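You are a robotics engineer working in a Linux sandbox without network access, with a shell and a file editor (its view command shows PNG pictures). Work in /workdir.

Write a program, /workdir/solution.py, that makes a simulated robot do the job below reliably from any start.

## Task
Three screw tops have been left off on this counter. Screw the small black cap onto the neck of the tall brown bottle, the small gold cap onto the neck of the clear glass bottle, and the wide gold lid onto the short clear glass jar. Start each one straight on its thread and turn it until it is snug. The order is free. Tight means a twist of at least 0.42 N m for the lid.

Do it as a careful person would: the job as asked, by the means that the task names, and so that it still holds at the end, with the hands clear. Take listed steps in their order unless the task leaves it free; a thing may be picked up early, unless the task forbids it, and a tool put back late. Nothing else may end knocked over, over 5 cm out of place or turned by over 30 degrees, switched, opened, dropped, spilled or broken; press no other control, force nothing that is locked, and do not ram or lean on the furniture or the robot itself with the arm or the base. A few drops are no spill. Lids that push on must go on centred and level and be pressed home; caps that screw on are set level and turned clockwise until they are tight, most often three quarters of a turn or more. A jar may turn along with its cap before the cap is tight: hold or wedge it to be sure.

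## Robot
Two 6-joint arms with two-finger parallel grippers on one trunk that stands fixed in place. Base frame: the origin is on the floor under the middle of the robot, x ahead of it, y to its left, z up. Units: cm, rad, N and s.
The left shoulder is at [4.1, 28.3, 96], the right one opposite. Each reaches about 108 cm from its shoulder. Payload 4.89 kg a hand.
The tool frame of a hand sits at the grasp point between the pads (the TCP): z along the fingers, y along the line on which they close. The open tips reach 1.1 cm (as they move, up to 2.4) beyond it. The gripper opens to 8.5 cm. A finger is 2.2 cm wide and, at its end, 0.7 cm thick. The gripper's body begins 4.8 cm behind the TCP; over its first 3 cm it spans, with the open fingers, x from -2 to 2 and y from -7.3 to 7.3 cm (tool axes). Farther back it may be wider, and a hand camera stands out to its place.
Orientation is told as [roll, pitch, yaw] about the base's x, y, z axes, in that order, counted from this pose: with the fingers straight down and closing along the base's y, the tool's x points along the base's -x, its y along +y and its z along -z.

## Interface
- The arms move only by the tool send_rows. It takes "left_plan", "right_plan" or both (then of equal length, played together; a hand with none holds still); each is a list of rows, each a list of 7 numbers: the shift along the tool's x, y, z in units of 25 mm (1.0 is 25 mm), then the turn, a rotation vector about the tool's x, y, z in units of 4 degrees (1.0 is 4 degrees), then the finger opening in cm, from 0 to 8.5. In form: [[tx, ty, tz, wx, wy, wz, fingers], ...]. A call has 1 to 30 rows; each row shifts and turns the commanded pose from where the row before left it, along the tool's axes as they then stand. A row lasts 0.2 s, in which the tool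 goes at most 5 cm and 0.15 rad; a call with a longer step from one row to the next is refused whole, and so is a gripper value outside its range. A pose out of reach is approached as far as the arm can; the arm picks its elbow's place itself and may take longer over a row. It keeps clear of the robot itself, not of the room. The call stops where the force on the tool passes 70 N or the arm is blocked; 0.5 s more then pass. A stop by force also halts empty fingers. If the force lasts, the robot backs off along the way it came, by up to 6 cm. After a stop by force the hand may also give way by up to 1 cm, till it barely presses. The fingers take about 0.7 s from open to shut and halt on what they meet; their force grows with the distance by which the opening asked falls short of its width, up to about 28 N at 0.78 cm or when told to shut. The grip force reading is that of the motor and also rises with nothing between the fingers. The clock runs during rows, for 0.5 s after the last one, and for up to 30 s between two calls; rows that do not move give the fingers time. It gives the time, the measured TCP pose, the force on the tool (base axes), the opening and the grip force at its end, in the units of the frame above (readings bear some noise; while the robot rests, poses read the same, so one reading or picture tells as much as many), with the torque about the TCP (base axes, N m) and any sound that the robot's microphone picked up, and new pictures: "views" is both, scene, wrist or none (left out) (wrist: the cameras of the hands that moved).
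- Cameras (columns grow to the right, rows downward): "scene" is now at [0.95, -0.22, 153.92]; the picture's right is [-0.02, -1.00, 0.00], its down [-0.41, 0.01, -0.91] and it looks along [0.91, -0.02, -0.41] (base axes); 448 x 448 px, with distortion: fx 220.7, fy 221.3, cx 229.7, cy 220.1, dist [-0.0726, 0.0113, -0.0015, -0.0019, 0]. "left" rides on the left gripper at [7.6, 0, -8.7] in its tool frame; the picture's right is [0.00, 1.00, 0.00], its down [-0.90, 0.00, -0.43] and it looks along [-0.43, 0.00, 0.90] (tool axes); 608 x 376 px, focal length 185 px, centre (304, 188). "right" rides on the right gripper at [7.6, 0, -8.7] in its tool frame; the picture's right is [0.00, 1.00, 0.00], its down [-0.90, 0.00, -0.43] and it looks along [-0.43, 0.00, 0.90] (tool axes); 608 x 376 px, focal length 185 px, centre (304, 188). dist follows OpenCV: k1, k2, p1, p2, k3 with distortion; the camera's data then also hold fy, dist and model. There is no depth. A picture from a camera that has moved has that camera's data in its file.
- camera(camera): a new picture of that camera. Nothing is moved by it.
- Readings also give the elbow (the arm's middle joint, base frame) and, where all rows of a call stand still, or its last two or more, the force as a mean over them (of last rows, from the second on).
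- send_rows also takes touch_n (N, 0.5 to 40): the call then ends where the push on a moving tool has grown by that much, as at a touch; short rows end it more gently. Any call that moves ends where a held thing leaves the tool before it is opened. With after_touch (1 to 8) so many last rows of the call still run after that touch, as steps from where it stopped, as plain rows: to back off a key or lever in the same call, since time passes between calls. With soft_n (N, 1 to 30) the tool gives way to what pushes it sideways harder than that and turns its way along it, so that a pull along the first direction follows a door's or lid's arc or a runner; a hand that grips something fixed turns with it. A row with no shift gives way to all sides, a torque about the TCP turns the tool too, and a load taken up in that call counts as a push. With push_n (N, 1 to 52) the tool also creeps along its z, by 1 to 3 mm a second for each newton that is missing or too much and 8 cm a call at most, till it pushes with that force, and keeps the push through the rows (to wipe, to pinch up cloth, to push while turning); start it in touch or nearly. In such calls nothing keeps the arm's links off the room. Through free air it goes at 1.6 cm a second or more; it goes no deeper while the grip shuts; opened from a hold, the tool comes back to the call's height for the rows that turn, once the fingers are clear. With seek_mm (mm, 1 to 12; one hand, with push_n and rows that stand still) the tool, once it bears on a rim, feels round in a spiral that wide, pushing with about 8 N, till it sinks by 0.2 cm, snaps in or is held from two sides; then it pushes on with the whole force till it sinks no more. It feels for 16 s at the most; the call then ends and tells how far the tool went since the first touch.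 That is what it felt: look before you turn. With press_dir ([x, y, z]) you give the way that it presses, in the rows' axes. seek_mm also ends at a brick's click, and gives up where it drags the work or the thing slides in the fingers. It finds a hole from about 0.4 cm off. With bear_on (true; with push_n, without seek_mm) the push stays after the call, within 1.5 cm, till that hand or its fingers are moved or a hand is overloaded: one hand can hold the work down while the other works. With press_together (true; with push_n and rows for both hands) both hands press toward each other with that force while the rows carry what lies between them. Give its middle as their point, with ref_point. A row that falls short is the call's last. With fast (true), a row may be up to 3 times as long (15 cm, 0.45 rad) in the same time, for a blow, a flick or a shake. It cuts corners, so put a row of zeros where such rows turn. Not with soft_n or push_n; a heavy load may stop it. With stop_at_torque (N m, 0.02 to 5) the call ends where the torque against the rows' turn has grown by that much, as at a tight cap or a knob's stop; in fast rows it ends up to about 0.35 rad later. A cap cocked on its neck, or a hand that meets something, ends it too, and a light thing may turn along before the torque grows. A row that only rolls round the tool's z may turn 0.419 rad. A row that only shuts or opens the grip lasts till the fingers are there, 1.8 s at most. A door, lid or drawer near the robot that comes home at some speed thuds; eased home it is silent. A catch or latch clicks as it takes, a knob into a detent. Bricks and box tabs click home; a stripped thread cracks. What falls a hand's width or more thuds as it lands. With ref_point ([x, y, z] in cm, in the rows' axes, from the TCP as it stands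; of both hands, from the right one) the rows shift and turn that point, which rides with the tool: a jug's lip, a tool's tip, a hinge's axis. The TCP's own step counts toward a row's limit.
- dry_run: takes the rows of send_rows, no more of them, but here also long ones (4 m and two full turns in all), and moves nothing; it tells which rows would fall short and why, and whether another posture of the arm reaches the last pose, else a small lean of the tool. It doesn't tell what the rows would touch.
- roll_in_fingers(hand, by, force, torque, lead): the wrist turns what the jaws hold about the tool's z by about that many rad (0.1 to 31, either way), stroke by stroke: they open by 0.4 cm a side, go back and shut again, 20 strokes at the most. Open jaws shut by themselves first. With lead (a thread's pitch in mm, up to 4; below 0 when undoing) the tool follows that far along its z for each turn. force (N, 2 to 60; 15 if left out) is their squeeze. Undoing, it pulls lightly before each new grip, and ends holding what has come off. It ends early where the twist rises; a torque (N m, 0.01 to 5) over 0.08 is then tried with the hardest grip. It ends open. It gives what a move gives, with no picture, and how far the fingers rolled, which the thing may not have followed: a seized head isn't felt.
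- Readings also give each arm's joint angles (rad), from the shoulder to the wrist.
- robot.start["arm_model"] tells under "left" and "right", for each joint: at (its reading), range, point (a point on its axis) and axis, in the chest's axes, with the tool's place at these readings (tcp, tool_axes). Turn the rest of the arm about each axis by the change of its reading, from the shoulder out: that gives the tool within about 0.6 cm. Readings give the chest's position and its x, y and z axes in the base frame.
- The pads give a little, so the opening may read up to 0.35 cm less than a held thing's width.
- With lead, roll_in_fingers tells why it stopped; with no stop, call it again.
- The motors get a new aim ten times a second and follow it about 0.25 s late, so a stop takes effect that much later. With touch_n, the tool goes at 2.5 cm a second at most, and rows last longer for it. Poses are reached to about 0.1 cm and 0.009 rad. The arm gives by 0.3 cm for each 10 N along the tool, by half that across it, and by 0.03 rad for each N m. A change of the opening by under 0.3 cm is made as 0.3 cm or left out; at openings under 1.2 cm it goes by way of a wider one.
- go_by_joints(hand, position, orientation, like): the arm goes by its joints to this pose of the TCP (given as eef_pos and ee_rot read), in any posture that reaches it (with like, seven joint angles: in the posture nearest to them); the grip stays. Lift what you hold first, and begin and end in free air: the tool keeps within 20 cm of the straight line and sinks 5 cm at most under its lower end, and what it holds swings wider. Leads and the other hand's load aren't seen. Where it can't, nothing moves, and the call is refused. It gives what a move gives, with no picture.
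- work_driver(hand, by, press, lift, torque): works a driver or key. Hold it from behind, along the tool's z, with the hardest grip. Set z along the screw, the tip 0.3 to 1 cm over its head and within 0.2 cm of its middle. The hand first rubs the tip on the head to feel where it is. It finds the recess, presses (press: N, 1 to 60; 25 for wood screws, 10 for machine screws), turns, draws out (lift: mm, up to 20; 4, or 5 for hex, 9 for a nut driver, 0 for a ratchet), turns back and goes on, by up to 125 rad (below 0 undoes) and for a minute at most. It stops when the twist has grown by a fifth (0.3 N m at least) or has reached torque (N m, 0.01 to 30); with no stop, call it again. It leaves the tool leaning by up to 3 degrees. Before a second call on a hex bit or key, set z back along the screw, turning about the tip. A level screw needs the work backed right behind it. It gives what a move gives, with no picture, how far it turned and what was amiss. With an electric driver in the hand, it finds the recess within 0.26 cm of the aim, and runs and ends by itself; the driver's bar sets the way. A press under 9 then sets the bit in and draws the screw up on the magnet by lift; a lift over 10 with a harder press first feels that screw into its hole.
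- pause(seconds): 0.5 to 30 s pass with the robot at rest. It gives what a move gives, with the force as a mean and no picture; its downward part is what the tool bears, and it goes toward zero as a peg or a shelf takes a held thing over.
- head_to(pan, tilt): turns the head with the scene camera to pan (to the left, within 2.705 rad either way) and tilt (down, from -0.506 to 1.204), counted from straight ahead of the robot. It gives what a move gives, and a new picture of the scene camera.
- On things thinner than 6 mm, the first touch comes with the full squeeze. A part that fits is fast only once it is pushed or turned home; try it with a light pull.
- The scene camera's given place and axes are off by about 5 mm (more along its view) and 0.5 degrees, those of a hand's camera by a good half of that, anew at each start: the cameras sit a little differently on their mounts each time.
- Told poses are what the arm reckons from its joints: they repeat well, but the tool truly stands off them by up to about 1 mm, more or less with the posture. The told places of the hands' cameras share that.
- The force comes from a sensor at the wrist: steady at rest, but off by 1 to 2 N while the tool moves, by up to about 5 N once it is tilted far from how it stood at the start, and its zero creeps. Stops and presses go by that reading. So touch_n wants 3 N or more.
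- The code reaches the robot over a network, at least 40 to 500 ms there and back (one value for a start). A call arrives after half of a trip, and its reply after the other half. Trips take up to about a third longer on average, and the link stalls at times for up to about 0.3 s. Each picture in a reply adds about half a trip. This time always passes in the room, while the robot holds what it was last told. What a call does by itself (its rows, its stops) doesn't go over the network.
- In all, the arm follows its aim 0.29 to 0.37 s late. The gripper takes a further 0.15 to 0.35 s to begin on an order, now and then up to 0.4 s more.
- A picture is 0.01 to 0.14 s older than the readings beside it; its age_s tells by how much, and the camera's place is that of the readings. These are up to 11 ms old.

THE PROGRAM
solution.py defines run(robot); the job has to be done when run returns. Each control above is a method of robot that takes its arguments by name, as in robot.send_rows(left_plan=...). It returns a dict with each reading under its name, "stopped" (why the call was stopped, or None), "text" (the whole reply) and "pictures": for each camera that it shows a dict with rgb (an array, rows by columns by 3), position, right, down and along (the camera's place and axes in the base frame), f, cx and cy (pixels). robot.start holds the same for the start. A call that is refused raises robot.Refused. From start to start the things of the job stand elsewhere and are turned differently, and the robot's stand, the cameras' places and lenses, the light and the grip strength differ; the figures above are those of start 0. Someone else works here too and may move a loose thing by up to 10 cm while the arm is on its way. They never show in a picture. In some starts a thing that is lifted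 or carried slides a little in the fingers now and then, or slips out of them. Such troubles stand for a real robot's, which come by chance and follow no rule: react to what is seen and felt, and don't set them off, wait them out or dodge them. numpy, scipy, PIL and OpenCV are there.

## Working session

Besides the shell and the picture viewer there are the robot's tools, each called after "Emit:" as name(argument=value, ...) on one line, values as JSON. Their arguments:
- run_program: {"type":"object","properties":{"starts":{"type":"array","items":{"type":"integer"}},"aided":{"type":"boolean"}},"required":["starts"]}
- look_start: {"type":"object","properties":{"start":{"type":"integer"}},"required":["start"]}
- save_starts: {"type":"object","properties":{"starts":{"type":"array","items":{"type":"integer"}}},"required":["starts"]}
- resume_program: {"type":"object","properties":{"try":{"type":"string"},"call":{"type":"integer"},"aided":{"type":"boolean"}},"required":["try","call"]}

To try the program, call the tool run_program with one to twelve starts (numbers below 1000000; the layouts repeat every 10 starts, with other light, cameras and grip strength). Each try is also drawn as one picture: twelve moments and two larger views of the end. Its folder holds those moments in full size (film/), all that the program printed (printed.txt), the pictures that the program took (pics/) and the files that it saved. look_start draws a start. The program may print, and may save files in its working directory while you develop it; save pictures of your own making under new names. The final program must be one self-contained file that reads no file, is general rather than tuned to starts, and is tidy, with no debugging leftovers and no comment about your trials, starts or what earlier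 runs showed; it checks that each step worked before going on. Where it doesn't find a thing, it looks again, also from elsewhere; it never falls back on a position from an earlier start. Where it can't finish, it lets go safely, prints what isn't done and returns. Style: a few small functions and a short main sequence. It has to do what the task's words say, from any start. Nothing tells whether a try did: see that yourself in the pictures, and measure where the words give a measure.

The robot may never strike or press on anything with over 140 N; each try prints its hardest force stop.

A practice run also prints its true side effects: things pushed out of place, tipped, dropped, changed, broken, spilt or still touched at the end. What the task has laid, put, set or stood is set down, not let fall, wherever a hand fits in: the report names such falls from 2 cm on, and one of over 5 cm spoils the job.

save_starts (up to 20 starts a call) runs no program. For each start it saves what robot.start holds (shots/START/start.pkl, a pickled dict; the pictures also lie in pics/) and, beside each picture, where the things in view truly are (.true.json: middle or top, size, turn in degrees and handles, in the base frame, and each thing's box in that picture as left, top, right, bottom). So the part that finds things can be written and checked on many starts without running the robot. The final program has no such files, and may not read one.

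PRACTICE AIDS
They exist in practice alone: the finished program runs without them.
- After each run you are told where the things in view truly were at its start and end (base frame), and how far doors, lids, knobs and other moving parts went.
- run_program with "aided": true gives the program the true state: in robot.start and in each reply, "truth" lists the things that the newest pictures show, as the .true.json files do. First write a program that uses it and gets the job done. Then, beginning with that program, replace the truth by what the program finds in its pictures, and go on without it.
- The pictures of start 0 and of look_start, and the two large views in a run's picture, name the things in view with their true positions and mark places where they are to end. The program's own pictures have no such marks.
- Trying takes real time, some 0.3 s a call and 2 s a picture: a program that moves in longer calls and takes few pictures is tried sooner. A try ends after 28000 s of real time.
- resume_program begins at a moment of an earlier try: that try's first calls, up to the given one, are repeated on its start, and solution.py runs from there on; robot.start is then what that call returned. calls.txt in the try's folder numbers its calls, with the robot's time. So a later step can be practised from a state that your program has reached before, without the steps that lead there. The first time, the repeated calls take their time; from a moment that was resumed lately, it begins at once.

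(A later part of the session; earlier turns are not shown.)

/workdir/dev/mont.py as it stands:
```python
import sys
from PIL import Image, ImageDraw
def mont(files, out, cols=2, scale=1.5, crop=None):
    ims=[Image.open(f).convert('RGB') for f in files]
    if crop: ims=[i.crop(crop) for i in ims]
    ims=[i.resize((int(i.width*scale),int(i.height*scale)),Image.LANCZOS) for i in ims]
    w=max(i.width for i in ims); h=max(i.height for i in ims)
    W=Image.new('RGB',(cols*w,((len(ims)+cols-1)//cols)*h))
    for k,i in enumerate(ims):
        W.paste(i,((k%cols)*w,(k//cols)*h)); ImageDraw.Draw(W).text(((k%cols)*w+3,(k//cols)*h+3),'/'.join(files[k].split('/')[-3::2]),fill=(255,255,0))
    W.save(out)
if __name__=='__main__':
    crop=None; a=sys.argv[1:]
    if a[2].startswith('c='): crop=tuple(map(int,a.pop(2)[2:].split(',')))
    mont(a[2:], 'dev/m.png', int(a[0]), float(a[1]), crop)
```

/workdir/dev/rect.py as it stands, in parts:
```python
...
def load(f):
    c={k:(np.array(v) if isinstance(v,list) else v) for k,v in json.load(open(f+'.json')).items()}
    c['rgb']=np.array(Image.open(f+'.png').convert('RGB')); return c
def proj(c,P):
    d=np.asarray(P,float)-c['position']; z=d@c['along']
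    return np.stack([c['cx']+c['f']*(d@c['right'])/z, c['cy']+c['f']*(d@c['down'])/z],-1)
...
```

Emit:
run_program(starts=[20,21,22,23,24,25,26,27,28,29], aided=true)

```text
start 20: the program ran to its end; ended at 22 s after 8 calls; force stops 0; side effects: none; picture: runs/009_start20/film.png
truly, at the start (base frame, cm): almond oil bottle middle [94.7, 9.5, 97.4], turned 118.0 degrees; gift bottle middle [82.1, -14.8, 94.4], turned -129.0 degrees; empty salt jar middle [84.3, 29.4, 92.1], turned -104.0 degrees
truly, at the end (base frame, cm): almond oil bottle middle [94.7, 9.5, 97.4], turned 118.0 degrees; gift bottle middle [82.1, -14.8, 94.4], turned -129.0 degrees; empty salt jar middle [84.3, 29.4, 92.1], turned -104.0 degrees; lotion keg pump middle [109.8, -26.0, 111.2], slid to -0.0 (shut 0.0, open 2.5); lid middle [82.0, -23.0, 88.8], turned 0.0 degrees; mixing cup middle [98.8, -26.0, 92.0], turned 0.0 degrees; salt scoop middle [82.0, 52.0, 90.1], turned -90.0 degrees; lotion keg middle [112.0, -26.0, 97.5], turned -90.0 degrees; lid middle [81.0, 3.0, 88.7], turned 0.0 degrees; lid middle [82.0, 18.0, 88.8], turned 0.0 degrees
truly, parts that move: lotion keg pump slides from 0 (shut) to 25 (open) mm: -0 at the start, -0 to -0 on the way, -0 at the end

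start 21: the program ran to its end; ended at 15 s after 8 calls; force stops 0; side effects: none; picture: runs/009_start21/film.png
truly, at the start (base frame, cm): almond oil bottle middle [92.3, 12.3, 97.4], turned 65.0 degrees; gift bottle middle [83.1, -18.0, 94.4], turned 112.0 degrees; empty salt jar middle [79.4, 26.5, 92.1], turned 162.0 degrees
truly, at the end (base frame, cm): almond oil bottle middle [92.3, 12.3, 97.4], turned 65.0 degrees; gift bottle middle [83.1, -18.0, 94.4], turned 112.0 degrees; empty salt jar middle [79.4, 26.5, 92.1], turned 162.0 degrees; lotion keg pump middle [109.8, -31.0, 111.2], slid to -0.0 (shut 0.0, open 2.5); lid middle [82.0, -28.0, 88.8], turned 0.0 degrees; mixing cup middle [98.8, -31.0, 92.0], turned 0.0 degrees; salt scoop middle [82.0, 47.0, 90.1], turned -90.0 degrees; lid middle [81.0, -2.0, 88.7], turned 0.0 degrees; lotion keg middle [112.0, -31.0, 97.5], turned -90.0 degrees
truly, parts that move: lotion keg pump slides from 0 (shut) to 25 (open) mm: -0 at the start, -0 to -0 on the way, -0 at the end

start 22: the program ran to its end; ended at 20 s after 8 calls; force stops 0; side effects: none; picture: runs/009_start22/film.png
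truly, at the start (base frame, cm): almond oil bottle middle [96.9, 1.8, 97.4], turned -100.0 degrees; gift bottle middle [80.6, -13.1, 94.4], turned 171.0 degrees; empty salt jar middle [85.6, 27.8, 92.1], turned 33.0 degrees
truly, at the end (base frame, cm): almond oil bottle middle [96.9, 1.8, 97.4], turned -100.0 degrees; gift bottle middle [80.6, -13.1, 94.4], turned 171.0 degrees; empty salt jar middle [85.6, 27.8, 92.1], turned 33.0 degrees; lotion keg pump middle [109.8, -26.0, 111.2], slid to -0.0 (shut 0.0, open 2.5); lid middle [82.0, -23.0, 88.8], turned 0.0 degrees; mixing cup middle [98.8, -26.0, 92.0], turned 0.0 degrees; salt scoop middle [82.0, 52.0, 90.1], turned -90.0 degrees; lotion keg middle [112.0, -26.0, 97.5], turned -90.0 degrees; lid middle [81.0, 3.0, 88.7], turned 0.0 degrees; lid middle [82.0, 18.0, 88.8], turned 0.0 degrees
truly, parts that move: lotion keg pump slides from 0 (shut) to 25 (open) mm: -0 at the start, -0 to -0 on the way, -0 at the end

start 23: the program ran to its end; ended at 20 s after 8 calls; force stops 0; side effects: none; picture: runs/009_start23/film.png
truly, at the start (base frame, cm): almond oil bottle middle [101.9, 0.4, 97.4], turned 8.0 degrees; gift bottle middle [80.4, -10.6, 94.4], turned 149.0 degrees; empty salt jar middle [78.1, 29.7, 92.1], turned 106.0 degrees
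truly, at the end (base frame, cm): almond oil bottle middle [101.9, 0.4, 97.4], turned 8.0 degrees; gift bottle middle [80.4, -10.6, 94.4], turned 149.0 degrees; empty salt jar middle [78.1, 29.7, 92.1], turned 106.0 degrees; lotion keg pump middle [109.8, -26.0, 111.2], slid to -0.0 (shut 0.0, open 2.5); lid middle [82.0, -23.0, 88.8], turned 0.0 degrees; mixing cup middle [98.8, -26.0, 92.0], turned 0.0 degrees; salt scoop middle [82.0, 52.0, 90.1], turned -90.0 degrees; lotion keg middle [112.0, -26.0, 97.5], turned -90.0 degrees; lid middle [81.0, 3.0, 88.7], turned 0.0 degrees; lid middle [82.0, 18.0, 88.8], turned 0.0 degrees
truly, parts that move: lotion keg pump slides from 0 (shut) to 25 (open) mm: -0 at the start, -0 to -0 on the way, -0 at the end

start 24: the program ran to its end; ended at 21 s after 8 calls; force stops 0; side effects: none; picture: runs/009_start24/film.png
truly, at the start (base frame, cm): almond oil bottle middle [71.9, 17.7, 97.4], turned 178.0 degrees; gift bottle middle [86.3, -20.9, 94.4], turned 35.0 degrees; empty salt jar middle [83.0, 20.4, 92.1], turned -166.0 degrees
truly, at the end (base frame, cm): almond oil bottle middle [71.9, 17.7, 97.4], turned 178.0 degrees; gift bottle middle [86.3, -20.9, 94.4], turned 35.0 degrees; empty salt jar middle [83.0, 20.4, 92.1], turned -166.0 degrees; lotion keg pump middle [104.8, -36.0, 111.2], slid to -0.0 (shut 0.0, open 2.5); lid middle [77.0, -33.0, 88.8], turned 0.0 degrees; mixing cup middle [93.8, -36.0, 92.0], turned 0.0 degrees; salt scoop middle [77.0, 42.0, 90.1], turned -90.0 degrees; lid middle [76.0, -7.0, 88.7], turned 0.0 degrees; lotion keg middle [107.0, -36.0, 97.5], turned -90.0 degrees; funnel middle [111.0, -16.0, 94.2], turned -90.0 degrees; salt bowl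 middle [95.0, 44.0, 92.3], turned 0.0 degrees
truly, parts that move: lotion keg pump slides from 0 (shut) to 25 (open) mm: -0 at the start, -0 to -0 on the way, -0 at the end

start 25: the program ran to its end; ended at 19 s after 8 calls; force stops 0; side effects: none; picture: runs/009_start25/film.png
truly, at the start (base frame, cm): almond oil bottle middle [99.1, 2.9, 97.4], turned 176.0 degrees; gift bottle middle [78.6, -42.2, 94.4], turned 29.0 degrees; empty salt jar middle [85.8, 18.8, 92.1], turned -117.0 degrees
truly, at the end (base frame, cm): almond oil bottle middle [99.1, 2.9, 97.4], turned 176.0 degrees; gift bottle middle [78.6, -42.2, 94.4], turned 29.0 degrees; empty salt jar middle [85.8, 18.8, 92.1], turned -117.0 degrees; lotion keg pump middle [109.8, -36.0, 111.2], slid to -0.0 (shut 0.0, open 2.5); lid middle [82.0, -33.0, 88.8], turned 0.0 degrees; mixing cup middle [98.8, -36.0, 92.0], turned 0.0 degrees; lid middle [81.0, -7.0, 88.7], turned 0.0 degrees; salt scoop middle [82.0, 42.0, 90.1], turned -90.0 degrees; lotion keg middle [112.0, -36.0, 97.5], turned -90.0 degrees
truly, parts that move: lotion keg pump slides from 0 (shut) to 25 (open) mm: -0 at the start, -0 to -0 on the way, -0 at the end

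start 26: the program ran to its end; ended at 16 s after 8 calls; force stops 0; side effects: none; picture: runs/009_start26/film.png
truly, at the start (base frame, cm): almond oil bottle middle [96.8, -13.9, 97.4], turned -62.0 degrees; gift bottle middle [82.3, -22.2, 94.4], turned 97.0 degrees; empty salt jar middle [94.4, 18.1, 92.1], turned 159.0 degrees
truly, at the end (base frame, cm): almond oil bottle middle [96.8, -13.9, 97.4], turned -62.0 degrees; gift bottle middle [82.3, -22.2, 94.4], turned 97.0 degrees; empty salt jar middle [94.4, 18.1, 92.1], turned 159.0 degrees; lid middle [87.0, -33.0, 88.8], turned 0.0 degrees; lotion keg pump middle [114.8, -36.0, 111.2], slid to -0.0 (shut 0.0, open 2.5); lid middle [86.0, -7.0, 88.7], turned 0.0 degrees; mixing cup middle [103.8, -36.0, 92.0], turned 0.0 degrees; salt scoop middle [87.0, 42.0, 90.1], turned -90.0 degrees
truly, parts that move: lotion keg pump slides from 0 (shut) to 25 (open) mm: -0 at the start, -0 to -0 on the way, -0 at the end

start 27: the program ran to its end; ended at 17 s after 8 calls; force stops 0; side effects: none; picture: runs/009_start27/film.png
truly, at the start (base frame, cm): almond oil bottle middle [88.3, 8.7, 97.4], turned 90.0 degrees; gift bottle middle [79.5, -14.2, 94.4], turned -114.0 degrees; empty salt jar middle [81.6, 22.3, 92.1], turned -48.0 degrees; lid middle [77.0, 13.0, 88.8], turned 0.0 degrees
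truly, at the end (base frame, cm): almond oil bottle middle [88.3, 8.7, 97.4], turned 90.0 degrees; gift bottle middle [79.5, -14.2, 94.4], turned -114.0 degrees; empty salt jar middle [81.6, 22.3, 92.1], turned -48.0 degrees; lotion keg pump middle [104.8, -31.0, 111.2], slid to -0.0 (shut 0.0, open 2.5); lid middle [77.0, -28.0, 88.8], turned 0.0 degrees; mixing cup middle [93.8, -31.0, 92.0], turned 0.0 degrees; salt scoop middle [77.0, 47.0, 90.1], turned -90.0 degrees; lotion keg middle [107.0, -31.0, 97.5], turned -90.0 degrees; lid middle [76.0, -2.0, 88.7], turned 0.0 degrees; jasmine oil bottle middle [119.8, -27.8, 142.5], turned -131.0 degrees
truly, parts that move: lotion keg pump slides from 0 (shut) to 25 (open) mm: -0 at the start, -0 to -0 on the way, -0 at the end

start 28: the program ran to its end; ended at 17 s after 8 calls; force stops 0; side effects: none; picture: runs/009_start28/film.png
truly, at the start (base frame, cm): almond oil bottle middle [95.6, -8.7, 97.4], turned 62.0 degrees; gift bottle middle [83.0, -14.7, 94.4], turned 50.0 degrees; empty salt jar middle [83.9, 24.6, 92.1], turned 3.0 degrees
truly, at the end (base frame, cm): almond oil bottle middle [95.6, -8.7, 97.4], turned 62.0 degrees; gift bottle middle [83.0, -14.7, 94.4], turned 50.0 degrees; empty salt jar middle [83.9, 24.6, 92.1], turned 3.0 degrees; lotion keg pump middle [109.8, -31.0, 111.2], slid to -0.0 (shut 0.0, open 2.5); lid middle [82.0, -28.0, 88.8], turned 0.0 degrees; mixing cup middle [98.8, -31.0, 92.0], turned 0.0 degrees; salt scoop middle [82.0, 47.0, 90.1], turned -90.0 degrees; lid middle [81.0, -2.0, 88.7], turned 0.0 degrees; lotion keg middle [112.0, -31.0, 97.5], turned -90.0 degrees
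truly, parts that move: lotion keg pump slides from 0 (shut) to 25 (open) mm: -0 at the start, -0 to -0 on the way, -0 at the end

start 29: the program ran to its end; ended at 16 s after 8 calls; force stops 0; side effects: none; picture: runs/009_start29/film.png
truly, at the start (base frame, cm): almond oil bottle middle [96.8, 7.6, 97.4], turned 164.0 degrees; gift bottle middle [91.2, -7.2, 94.4], turned -117.0 degrees; empty salt jar middle [84.0, 24.3, 92.1], turned -46.0 degrees
truly, at the end (base frame, cm): almond oil bottle middle [96.8, 7.6, 97.4], turned 164.0 degrees; gift bottle middle [91.2, -7.2, 94.4], turned -117.0 degrees; empty salt jar middle [84.0, 24.3, 92.1], turned -46.0 degrees; lotion keg pump middle [109.8, -31.0, 111.2], slid to -0.0 (shut 0.0, open 2.5); lid middle [82.0, -28.0, 88.8], turned 0.0 degrees; mixing cup middle [98.8, -31.0, 92.0], turned 0.0 degrees; salt scoop middle [82.0, 47.0, 90.1], turned -90.0 degrees; lid middle [81.0, -2.0, 88.7], turned 0.0 degrees; lotion keg middle [112.0, -31.0, 97.5], turned -90.0 degrees
truly, parts that move: lotion keg pump slides from 0 (shut) to 25 (open) mm: -0 at the start, -0 to -0 on the way, -0 at the end
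```

```bash
cd /workdir; python3 dev/mont.py 3 1 $(for d in $(ls -d runs/*_start2[0-9]); do ls $d/pics/*left.png | sed -n 3p; done | head -9) $(ls runs/*_start24/pics/*right.png | tail -3)
```

```text
(no output)
```

View /workdir/dev/m.png

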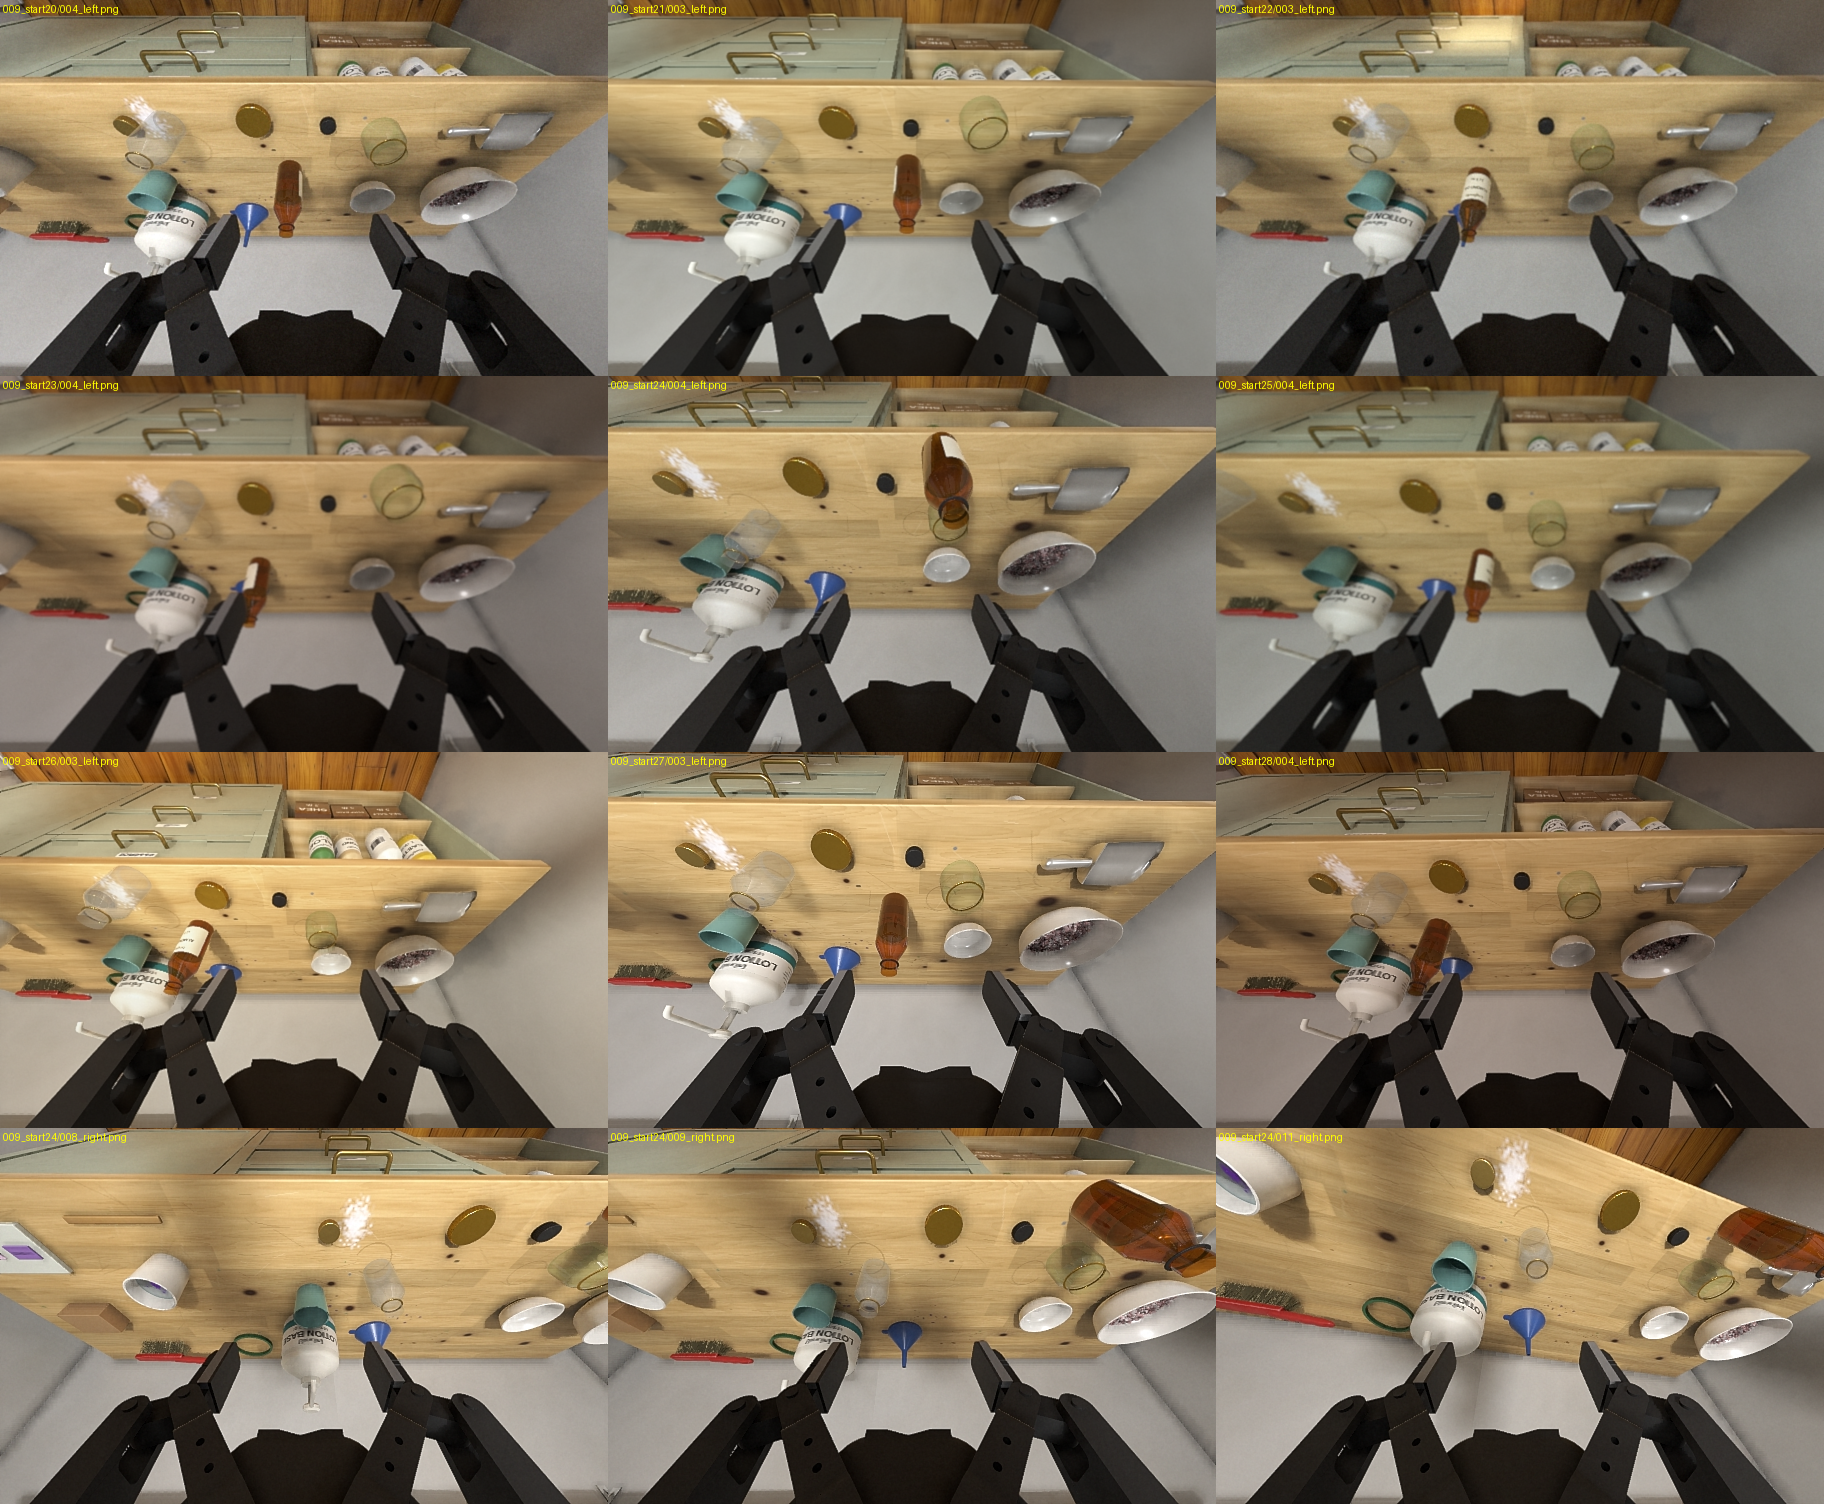

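```bash
cd /workdir; cd dev; cat > t.py <<'EOF'
from rect import *
import glob
rows=[]
for s,k in ((23,1),(24,4),(25,1),(26,4),(28,3)):
    L=pickle.load(open(f'../runs/009_start{s}/log.pkl','rb'))
    c=list(L[k]['pictures'].values())[0]
    im=np.log(cv2.GaussianBlur(c['rgb'].astype(np.float32),(0,0),0.7)+6)
    X,Y=np.meshgrid(np.arange(80,105,1.),np.arange(-25,25,1.)+c['position'][1])
    uv=proj(c,np.stack([X,Y,X*0+88],-1)).reshape(-1,2).astype(int)
    d=im-np.median(im[uv[:,1],uv[:,0]],0)
    a=d[...,0]-d[...,1]; b=d[...,2]-d[...,1]
    f=lambda m,s:cv2.applyColorMap(np.clip(128+m/s*128,0,255).astype(np.uint8),cv2.COLORMAP_TURBO)[...,::-1]
    rows.append(np.hstack([c['rgb'],f(a,.25),f(b,.6)])[30:260])
Image.fromarray(np.vstack(rows)).save('m.png')
EOF
python3 t.py
```

```text
(no output)
```

View /workdir/dev/m.png

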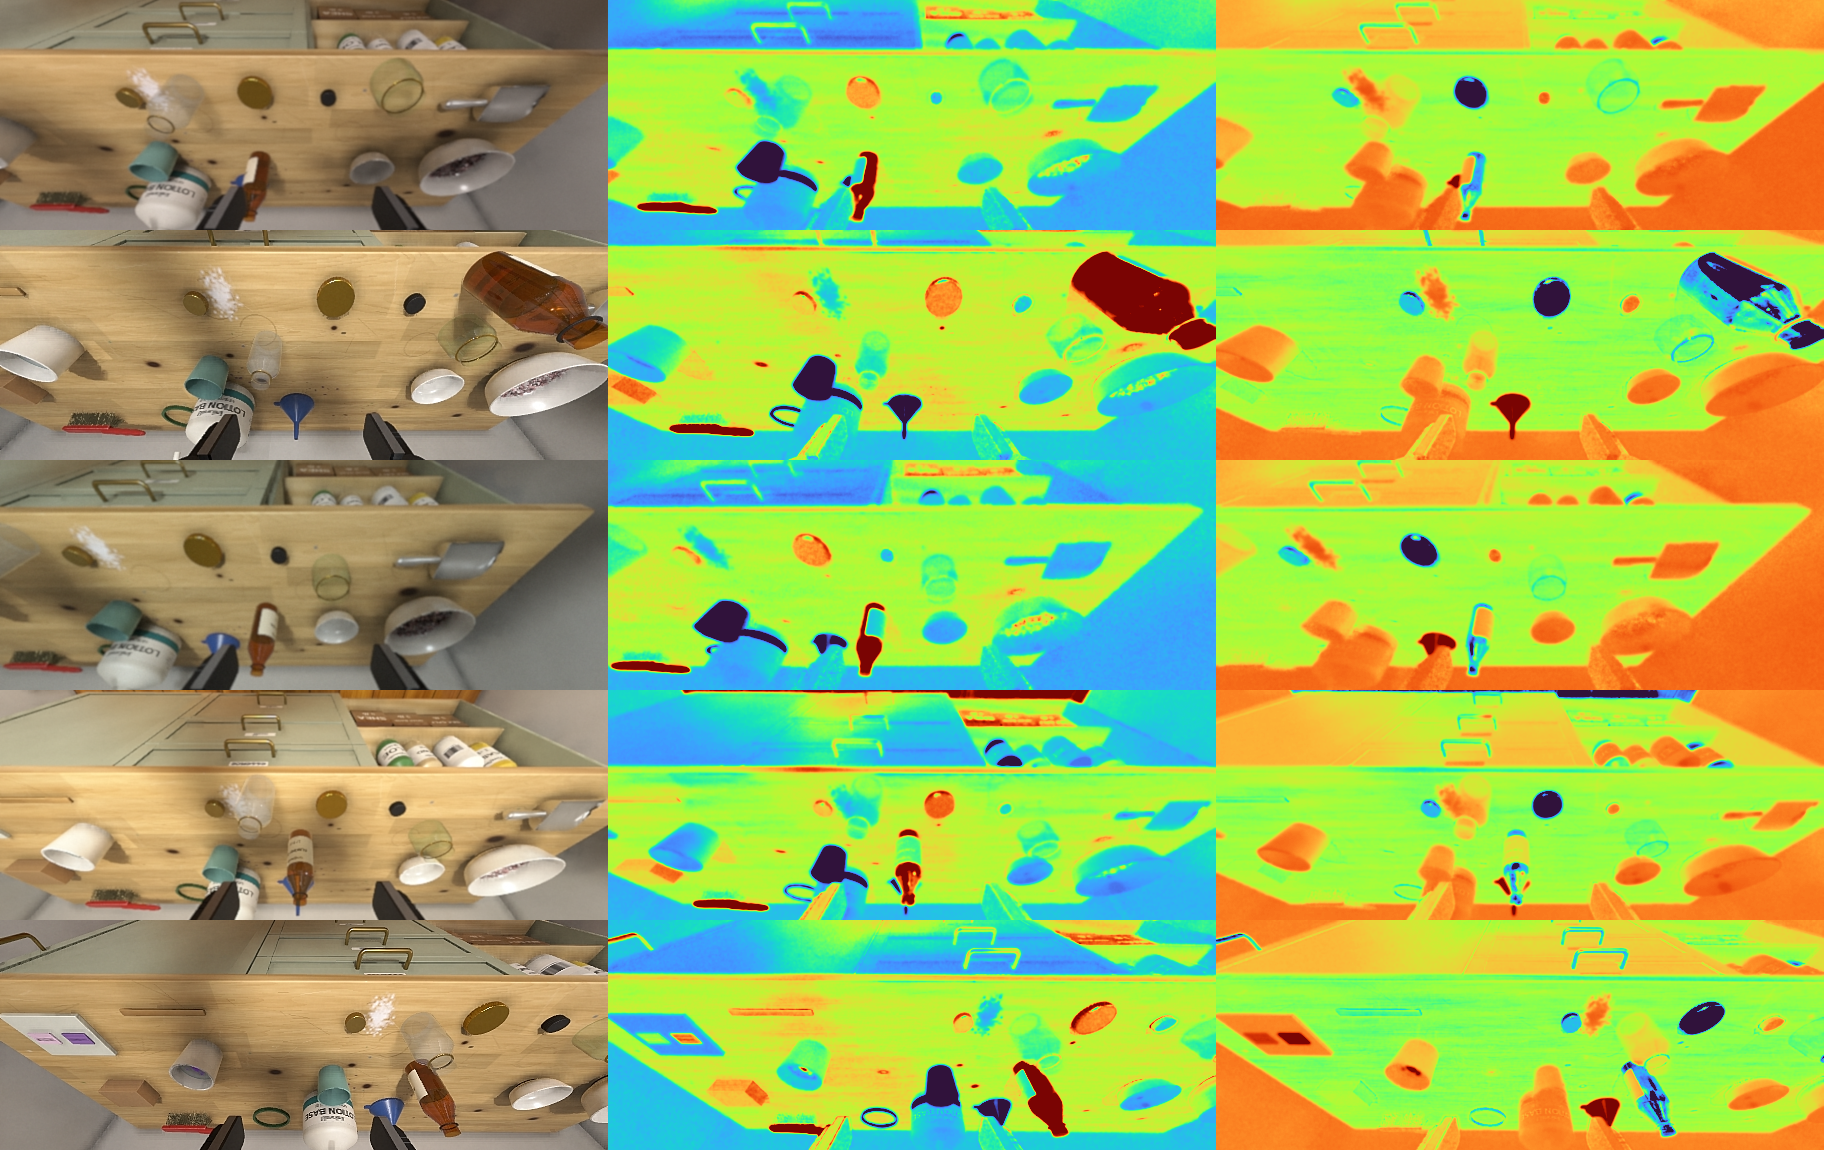

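```bash
cd /workdir; python3 - <<'EOF'
import json,pickle,numpy as np
for s in range(0,20,2):
    d=pickle.load(open(f'shots/{s}/start.pkl','rb'))
    o=[]
    for h in ('left','right'):
        c=d['pictures'][h]; o.append((c['f'],c['cx'],c['cy'],c.get('dist'),np.round(c['position']-d[h+'_eef_pos'],2).tolist(),np.round(c['along'],3).tolist(),d[h+'_finger_gap']))
    print(s,d['left_eef_pos'],d['right_eef_pos'],d['left_ee_rot'],*o)
EOF
python3 dev/mont.py 2 2.6 c=130,196,480,376 runs/009_start24/pics/009_right.png runs/009_start26/pics/003_left.png
```

```text
0 [51.5, 22.16, 120.99] [44.49, -16.33, 125.43] [0.0, 0.0, 0.0] (185.2, 304.0, 188.0, None, [-7.66, -0.09, 8.7], [0.431, -0.001, -0.902], 8.52) (185.2, 304.0, 188.0, None, [-7.72, -0.04, 8.57], [0.431, -0.001, -0.902], 8.52)
2 [44.43, 16.54, 121.5] [37.28, -10.79, 124.33] [0.0, 0.002, 0.003] (185.2, 304.0, 188.0, None, [-7.58, -0.08, 8.68], [0.43, 0.002, -0.903], 8.51) (185.2, 304.0, 188.0, None, [-7.63, -0.04, 8.62], [0.43, -0.0, -0.903], 8.51)
4 [35.76, 62.63, 126.24] [36.79, -12.35, 127.31] [0.0, 0.0, 0.0] (185.2, 304.0, 188.0, None, [-7.71, 0.05, 8.67], [0.429, 0.002, -0.903], 8.53) (185.2, 304.0, 188.0, None, [-7.61, 0.06, 8.61], [0.429, 0.001, -0.903], 8.53)
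6 [43.77, 18.31, 123.08] [49.8, -25.76, 122.53] [0.0, 0.0, 0.0] (185.2, 304.0, 188.0, None, [-7.64, -0.08, 8.66], [0.43, 0.0, -0.903], 8.51) (185.2, 304.0, 188.0, None, [-7.6, 0.06, 8.67], [0.424, -0.004, -0.906], 8.51)
8 [35.57, 15.41, 129.01] [52.44, -19.76, 120.09] [0.002, 0.0, 0.0] (185.2, 304.0, 188.0, None, [-7.71, 0.09, 8.66], [0.43, 0.002, -0.903], 8.53) (185.2, 304.0, 188.0, None, [-7.59, 0.07, 8.62], [0.429, 0.001, -0.904], 8.53)
10 [41.54, 22.91, 127.62] [43.37, -19.11, 125.85] [0.0, 0.0, 0.0] (185.2, 304.0, 188.0, None, [-7.71, -0.09, 8.68], [0.43, -0.0, -0.903], 8.52) (185.2, 304.0, 188.0, None, [-7.71, 0.02, 8.59], [0.43, -0.0, -0.903], 8.52)
12 [51.79, 21.5, 120.04] [36.98, -11.58, 129.88] [0.0, 0.0, 0.0] (185.2, 304.0, 188.0, None, [-7.72, -0.02, 8.69], [0.431, 0.0, -0.902], 8.51) (185.2, 304.0, 188.0, None, [-7.62, 0.03, 8.64], [0.431, 0.001, -0.902], 8.51)
14 [42.09, 21.82, 126.83] [36.94, -12.03, 125.65] [-0.002, -0.002, 0.0] (185.2, 304.0, 188.0, None, [-7.75, 0.1, 8.66], [0.431, -0.003, -0.902], 8.53) (185.2, 304.0, 188.0, None, [-7.64, 0.08, 8.59], [0.431, -0.001, -0.902], 8.53)
16 [37.64, 9.44, 125.13] [53.22, -31.32, 121.9] [0.0, 0.0, 0.0] (185.2, 304.0, 188.0, None, [-7.73, -0.03, 8.67], [0.43, 0.001, -0.903], 8.51) (185.2, 304.0, 188.0, None, [-7.67, 0.05, 8.61], [0.431, 0.001, -0.902], 8.51)
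18 [44.71, 16.03, 123.14] [50.11, -25.15, 123.11] [-0.002, -0.002, 0.0] (185.2, 304.0, 188.0, None, [-7.7, 0.06, 8.65], [0.432, -0.0, -0.902], 8.53) (185.2, 304.0, 188.0, None, [-7.59, 0.02, 8.62], [0.432, 0.001, -0.902], 8.53)
```

View /workdir/dev/m.png

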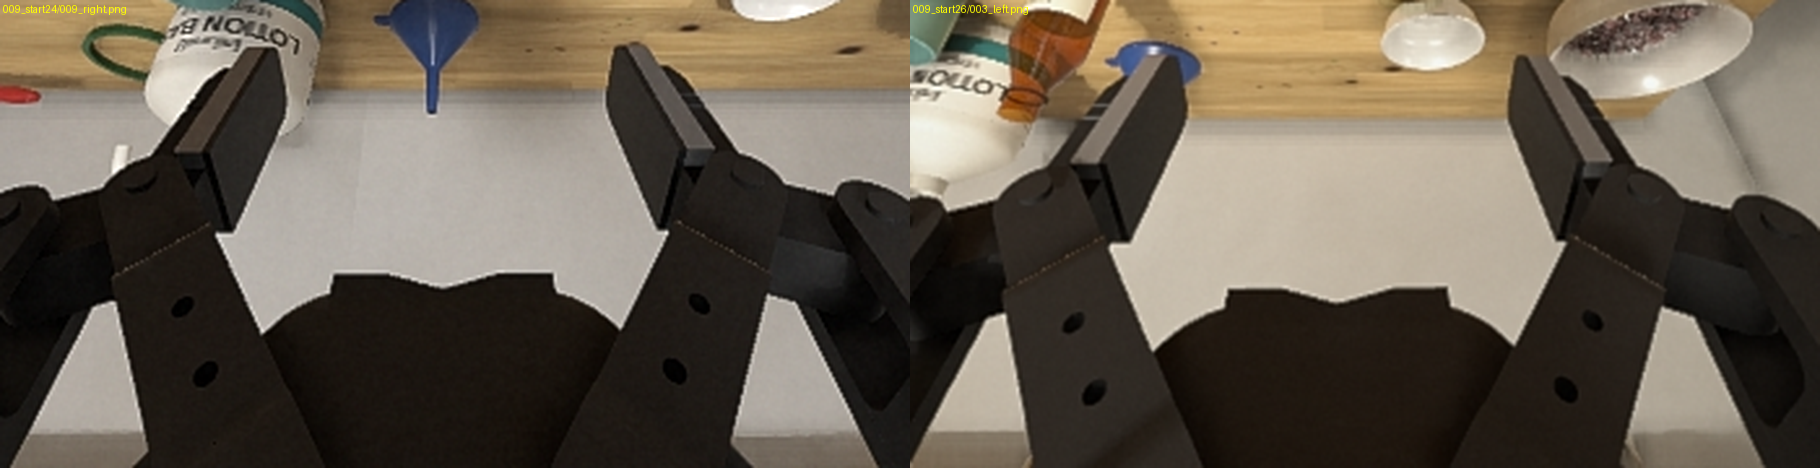

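```bash
mkdir -p /workdir/src; cd /workdir/src; cat > 1_model.py <<'EOF'
"""Screws three loose tops onto their bottles and jar.

One hand takes a vessel from the side and stands it where the other hand reaches it from above.
That hand sets the top on and turns it tight; then the vessel goes back to its place.
Lengths are in cm and angles in degrees, in the robot's base frame unless told otherwise.
"""
from dataclasses import dataclass

import cv2
import numpy as np
from scipy import ndimage, optimize
from scipy.spatial.transform import Rotation

COUNTER = 88.0
UP = np.array([0.0, 0.0, 1.0])


@dataclass(frozen=True)
class Thing:
    """A round thing: its (radius, height) outline, and the ring round a vessel's neck."""
    name: str
    colour: str
    profile: tuple
    ring: tuple = None

    @property
    def radius(self):
        return self.profile[0][0]

    @property
    def height(self):
        return self.profile[-1][1]


BROWN = Thing('brown bottle', 'brown', ((3.03, 0), (3.03, 12.3), (1.37, 16.6), (1.37, 18.8)), (1.55, 17.05))
CLEAR = Thing('clear bottle', 'milky', ((3.3, 0), (3.3, 8.1), (1.65, 10.6), (1.65, 12.8)), (1.85, 11.05))
JAR = Thing('jar', 'greenish', ((4.0, 0), (4.0, 4.9), (3.1, 6.5), (3.1, 8.3)), (3.28, 6.65))
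BLACK_CAP = Thing('black cap', 'black', ((1.7, 0), (1.7, 1.6)))
GOLD_CAP = Thing('gold cap', 'gold', ((2.0, 0), (2.0, 1.6)))
LID = Thing('gold lid', 'gold', ((3.4, 0), (3.4, 1.5)))
TOP_OF = {BROWN: BLACK_CAP, CLEAR: GOLD_CAP, JAR: LID}


def ramp(value, zero, one):
    return np.clip((value - zero) / (one - zero), 0, 1)


def level(heading):
    """The level unit vector(s) at a heading."""
    a = np.radians(heading)
    return np.stack([np.cos(a), np.sin(a), np.zeros_like(a)], -1)


def circle(radius, height, count=36):
    return radius * level(np.arange(count) * 360 / count) + height * UP


def grid(*axes):
    """All combinations of the values on the axes, one to a row."""
    return np.stack(np.meshgrid(*axes, indexing='ij'), -1).reshape(-1, len(axes)).astype(float)
EOF
cat > 2_vision.py <<'EOF'


# ---------------------------------------------------------------- seeing

# How well a pixel fits a colour, from its log brightness, redness and blueness against the bare wood.
COLOURS = {
    'brown': lambda light, red, blue: ramp(red, 0.12, 0.25),
    'milky': lambda light, red, blue: ramp(blue, 0.02, 0.08) * ramp(blue, 0.36, 0.26),
    'greenish': lambda light, red, blue: ramp(red, -0.015, -0.05) * ramp(blue, 0.08, 0.02),
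    'black': lambda light, red, blue: ramp(light, -0.6, -1.0) * ramp(blue, 0.03, 0.15),
    'gold': lambda light, red, blue: ramp(blue, -0.1, -0.25) * ramp(red, 0.26, 0.18) * ramp(red, -0.15, -0.08),
}


class View:
    """A picture from a hand's camera, with its colours taken relative to the counter's wood."""

    def __init__(self, picture, shift=0.0):
        self.place = np.array(picture['position'], float) + shift
        self.axes = np.array([picture['right'], picture['down'], picture['along']], float)
        self.focal = picture['f']
        self.centre = np.array([picture['cx'], picture['cy']]) - 0.5
        self.log = np.log(cv2.GaussianBlur(picture['rgb'].astype(np.float32), (0, 0), 0.7) + 6)
        red, green, blue = np.moveaxis(self.log, -1, 0)
        tones = np.dstack([green, red - green, blue - green])
        self.tones = tones - self.wood_tone(tones)

    def wood_tone(self, tones):
        found = self.sample(tones, grid(np.arange(70, 125), np.arange(-60, 61), [COUNTER]))
        found = found[np.isfinite(found[:, 0])]
        if len(found) < 50:
            found = tones.reshape(-1, 3)
        found = found[found[:, 0] > np.percentile(found[:, 0], 80) - 0.7]
        found = found[found[:, 2] < np.percentile(found[:, 2], 30) + 0.15]
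        return np.median(found, 0).astype(np.float32)

    def pixels(self, points):
        local = (points - self.place) @ self.axes.T
        depth = np.where(local[..., 2:] > 1, local[..., 2:], np.nan)
        return self.centre + self.focal * local[..., :2] / depth

    def read(self, image, pixels):
        """The image's values at the pixels, NaN outside the picture."""
        flat = np.nan_to_num(pixels.reshape(-1, 2), nan=-9).astype(np.float32)
        table = np.resize(flat, (len(flat) // 512 + 1, 512, 2))
        values = cv2.remap(image, table, None, cv2.INTER_LINEAR, borderValue=(np.nan,) * 4)
        return values.reshape(-1, *image.shape[2:])[:len(flat)].reshape(pixels.shape[:-1] + image.shape[2:])

    def sample(self, image, points):
        return self.read(image, self.pixels(points))

    def colour(self, name):
        return COLOURS[name](*np.moveaxis(self.tones, -1, 0)).astype(np.float32)


def mean(values, axis=-1):
    """The mean of what was seen; what lies outside the picture counts as nothing."""
    return np.nan_to_num(values).mean(axis)


def normals(outline):
    """Outward unit normals of a closed convex outline of pixels."""
    along = np.roll(outline, -1, 0) - np.roll(outline, 1, 0)
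    across = along[:, ::-1] * [1, -1] / (np.linalg.norm(along, axis=1, keepdims=True) + 1e-9)
    return across * np.sign(np.nansum(across * (outline - np.nanmean(outline, 0))))


def across_edge(view, points, feet, reach):
    """Log colours inside, on and outside an outline, for each foot; the outline is given from the foot."""
    middle = feet.mean(0)
    out = normals(view.pixels(middle + points)) * reach
    on = view.pixels(feet[:, None] + points)
    return view.read(view.log, on - out), view.read(view.log, on), view.read(view.log, on + out)


def ring_score(view, vessel, feet):
    """How clearly the vessel's neck ring shows as a thin dark line, for each foot."""
    ring = circle(*vessel.ring)
    reach = 1.8 + 0.17 * view.focal / np.linalg.norm(feet.mean(0) + ring.mean(0) - view.place)
    inner, on, outer = across_edge(view, ring, feet, reach)
    tone = np.array([1.0, 0.0, 0.0] if vessel.colour == 'brown' else [-0.5, 0.0, 1.0])
    rise_in, rise_out = (inner - on) @ tone, (outer - on) @ tone
    line = np.minimum(rise_in, rise_out)
    return mean(np.tanh(line / 0.15))


def outline_score(view, top, feet):
    """How clearly the top's outline shows as a step in colour, for each foot."""
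    rim = circle(top.radius - 0.03, 0)
    near = rim @ (view.place - feet.mean(0)) / top.radius ** 2
    rim[:, 2] = np.where(near > 1, 0.05, top.height - 0.05)
    inner, _, outer = across_edge(view, rim, feet, 1.2)
    return mean(np.tanh(np.linalg.norm(outer - inner, axis=-1) / 1.2))


def shape_score(view, thing, feet):
    return (ring_score if thing.ring else outline_score)(view, thing, feet)


def colour_score(view, thing, feet):
    """How much more of the thing's colour lies within its outline than beside it, for each foot."""
    image = view.colour(thing.colour)
    if thing.ring:
        heights = np.linspace(0.1, 0.9, 6) * thing.height
        radii = np.interp(heights, *np.transpose(thing.profile)[::-1])[:, None]
        side = np.cross(feet - view.place, UP)
        side = side[:, None] / np.linalg.norm(side, axis=1)[:, None, None]
        axis = feet[:, None] + heights[:, None] * UP
        inside = np.hstack([axis + side * radii * k for k in (-0.65, 0, 0.65)])
        beside = np.hstack([axis + side * (radii + 1) * k for k in (-1, 1)])
    else:
        inside = feet[:, None] + circle(0.7 * thing.radius, 0.8 * thing.height, 10)
        beside = feet[:, None] + circle(thing.radius + 1.2, 0.5 * thing.height, 12)
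    return mean(view.sample(image, inside)) - mean(view.sample(image, beside))


def fit(views, thing, foot, span=1.2, rise=0.0):
    """The foot near a guess at which the thing's shape fits the views best, and its score."""
    for part in (1, 0.3, 0.08):
        steps = np.linspace(-1, 1, 13) * part
        feet = foot + grid(steps * span, steps * span, steps * rise if rise else [0])
        scores = np.mean([shape_score(view, thing, feet) for view in views], 0)
        foot = feet[scores.argmax()]
    return foot, scores.max()


def search(views, thing, xs, ys):
    """The likeliest feet of a thing on the counter, the best first, each with its score."""
    feet = grid(xs, ys, [COUNTER])
    scores = np.mean([colour_score(view, thing, feet) for view in views], 0).reshape(len(xs), len(ys))
    peaks = np.flatnonzero(scores == ndimage.maximum_filter(scores, 5))
    found = []
    for peak in peaks[np.argsort(-scores.flat[peaks])[:6]]:
        foot, shape = fit(views, thing, feet[peak], 1.8)
        colour = np.mean([colour_score(view, thing, foot[None]) for view in views])
        found.append((foot, shape, colour))
    return sorted(found, key=lambda f: -max(f[1], 0) * max(f[2], 0))
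EOF
cat > ../dev/data.py <<'EOF'
import pickle, glob, sys, time, numpy as np
np.set_printoptions(precision=2, suppress=True, linewidth=200)
def src(*parts):
    g={}
    for p in sorted(glob.glob('/workdir/src/*.py')):
        if not parts or p.split('/')[-1][0] in parts: exec(compile(open(p).read(),p,'exec'),g)
    return g
SIZE={6.2:'brown bottle',6.6:'clear bottle',8.0:'jar',3.4:'black cap',4.0:'gold cap',6.8:'gold lid'}
def truths(r):
    T={}
    for t in r.get('truth',[]):
        if t['name'] in ('lid','almond oil bottle','gift bottle','empty salt jar'):
            T[SIZE[t['size'][0]]]=np.array([*t['centre'][:2],t['foot_top_z'][0]])
    return T
def survey(d):
    L=pickle.load(open(d+'/log.pkl','rb')); T={}
    for r in L: T.update(truths(r))
    return L,T
EOF
cd ../dev; cat > t.py <<'EOF'
from data import *
globals().update(src('1','2'))
for d in sorted(glob.glob('../runs/009*')):
    L,T=survey(d); t0=time.time()
    V=[View(list(r['pictures'].values())[0]) for r in L]
    print(d)
    for th in [*TOP_OF,*TOP_OF.values()]:
        f=search(V,th,np.arange(66,114,.8),np.arange(-60,56,.8))
        oth=[x for x in f if np.linalg.norm(x[0]-T[th.name])>3][0]
        print('  %-13s'%th.name,(f[0][0]-T[th.name])[:2],'%.2f %.2f'%f[0][1:],'| next %.2f %.2f'%oth[1:],oth[0][:2].round())
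    print(time.time()-t0)
EOF
python3 t.py
```

```text
../runs/009_start20
  brown bottle  [-1.02 -0.73] -0.03 0.74 | next -0.15 0.03 [98. 18.]
  clear bottle  [-0.66 -0.18] 0.26 0.67 | next -0.02 0.13 [ 66. -20.]
  jar           [-0.16 -0.01] 0.18 0.55 | next -0.11 0.39 [82. 26.]
  black cap     [-0.67 -0.46] 0.59 0.77 | next 0.35 0.20 [92. 49.]
  gold cap      [-0.59 -0.13] 0.40 0.64 | next 0.29 0.48 [82.  2.]
  gold lid      [-0.58 -0.32] 0.53 0.99 | next 0.17 0.23 [ 82. -22.]
1.5381157398223877
../runs/009_start21
  brown bottle  [-0.37 -0.44] 0.01 0.82 | next -0.14 0.02 [99. 18.]
  clear bottle  [-0.23 -0.26] 0.32 0.81 | next 0.03 0.27 [ 67. -24.]
  jar           [ 0.11 -0.29] 0.23 0.61 | next -0.01 0.12 [113. -46.]
  black cap     [-0.19 -0.3 ] 0.62 0.73 | next 0.35 0.19 [93. 44.]
  gold cap      [-0.44 -0.35] 0.35 0.65 | next 0.29 0.43 [79. -2.]
  gold lid      [-0.44 -0.47] 0.51 0.98 | next 0.15 0.24 [ 83. -27.]
1.2561938762664795
../runs/009_start22
  brown bottle  [-0.28  0.12] 0.04 0.40 | next -0.15 0.14 [104.   9.]
  clear bottle  [-0.32  0.07] 0.33 0.74 | next 0.01 0.59 [97.  3.]
  jar           [-0.29  0.25] 0.51 0.59 | next -0.08 0.11 [112. -42.]
  black cap     [-0.41  0.13] 0.75 0.85 | next 0.30 0.24 [103. -23.]
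  gold cap      [-0.57 -0.13] 0.37 0.59 | next 0.29 0.45 [79.  4.]
  gold lid      [-0.46  0.04] 0.56 1.00 | next 0.16 0.18 [ 83. -22.]
1.3232529163360596
../runs/009_start23
  brown bottle  [0.33 0.31] -0.06 0.58 | next -0.04 0.09 [64. -2.]
  clear bottle  [0.25 0.04] 0.46 0.85 | next -0.24 0.08 [102.  -4.]
  jar           [0.21 0.13] 0.39 0.61 | next -0.09 0.23 [78. 26.]
  black cap     [0.39 0.05] 0.69 0.79 | next 0.36 0.24 [93. 49.]
  gold cap      [0.19 0.15] 0.41 0.62 | next 0.31 0.46 [81.  2.]
  gold lid      [0.31 0.11] 0.56 1.00 | next 0.16 0.21 [ 83. -22.]
1.3805382251739502
../runs/009_start24
  brown bottle  [0.5  0.04] 0.02 0.62 | next -0.04 0.13 [66.  0.]
  clear bottle  [-0.29 -0.34] 0.07 0.70 | next -0.09 0.17 [108. -31.]
  jar           [0.53 0.11] 0.12 0.53 | next -0.14 0.04 [112. -53.]
  black cap     [-0.17 -0.94] 0.45 0.57 | next 0.30 0.18 [88. 39.]
  gold cap      [0.34 0.82] 0.29 0.51 | next 0.27 0.46 [75. -7.]
  gold lid      [0.45 0.47] 0.39 0.83 | next 0.14 0.25 [ 78. -34.]
1.3428785800933838
../runs/009_start25
  brown bottle  [0.19 0.51] -0.05 0.58 | next -0.16 0.01 [106.   8.]
  clear bottle  [-0.29 -0.66] 0.24 0.58 | next -0.11 0.29 [99.  3.]
  jar           [-0.46  0.3 ] 0.31 0.80 | next -0.14 0.11 [88. 28.]
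  black cap     [-0.46  0.17] 0.76 0.95 | next 0.37 0.26 [93. 39.]
  gold cap      [-0.21 -0.21] 0.38 0.74 | next 0.32 0.45 [80. -8.]
  gold lid      [-0.42  0.03] 0.61 0.99 | next 0.16 0.26 [ 82. -35.]
1.308703899383545
../runs/009_start26
  brown bottle  [-31.14  21.07] 0.00 0.13 | next 0.00 0.13 [66.  7.]
  clear bottle  [0.38 0.18] 0.02 0.60 | next -0.19 0.35 [ 97. -14.]
  jar           [0.66 0.68] 0.10 0.63 | next -0.14 0.14 [ 81. -17.]
  black cap     [ 0.21 -0.09] 0.73 0.90 | next 0.39 0.29 [98. 39.]
  gold cap      [ 0.23 -0.1 ] 0.31 0.48 | next 0.32 0.45 [85. -6.]
  gold lid      [ 0.2  -0.09] 0.61 0.98 | next 0.14 0.17 [ 88. -34.]
1.2484993934631348
../runs/009_start27
  brown bottle  [0.01 0.28] 0.48 0.84 | next -0.04 0.04 [91. 18.]
  clear bottle  [-0.09  0.25] 0.59 0.81 | next -0.11 0.21 [106. -24.]
  jar           [0.01 0.29] 0.52 0.60 | next -0.15 0.14 [113. -51.]
  black cap     [0.01 0.3 ] 0.74 0.89 | next 0.37 0.29 [88. 45.]
  gold cap      [-0.1   0.32] 0.35 0.74 | next 0.26 0.47 [75. -2.]
  gold lid      [-0.08  0.33] 0.56 1.00 | next 0.14 0.28 [ 78. -26.]
1.4602115154266357
../runs/009_start28
  brown bottle  [ 1.35 -0.04] -0.02 0.80 | next -0.19 -0.05 [ 99. -17.]
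  clear bottle  [ 0.85 -0.28] 0.00 0.81 | next 0.00 0.08 [ 67. -21.]
  jar           [0.38 0.43] 0.10 0.59 | next -0.08 0.07 [88. 32.]
  black cap     [1.01 1.01] 0.61 0.73 | next 0.32 0.37 [93. 45.]
  gold cap      [0.89 0.34] 0.45 0.72 | next 0.31 0.45 [81. -1.]
  gold lid      [0.91 0.68] 0.57 0.94 | next 0.17 0.25 [ 83. -29.]
1.4240431785583496
../runs/009_start29
  brown bottle  [-0.19 -0.12] 0.11 0.70 | next -0.15 0.06 [101.  16.]
  clear bottle  [-0.22  0.04] 0.39 0.94 | next -0.14 0.27 [97.  9.]
  jar           [-0.3 -0. ] 0.60 0.67 | next -0.10 0.07 [89. 31.]
  black cap     [-0.31 -0.06] 0.76 0.86 | next 0.38 0.21 [93. 44.]
  gold cap      [-0.17 -0.  ] 0.41 0.72 | next 0.30 0.47 [80. -3.]
  gold lid      [-0.25  0.01] 0.61 1.00 | next 0.16 0.24 [ 83. -29.]
1.3293490409851074
```

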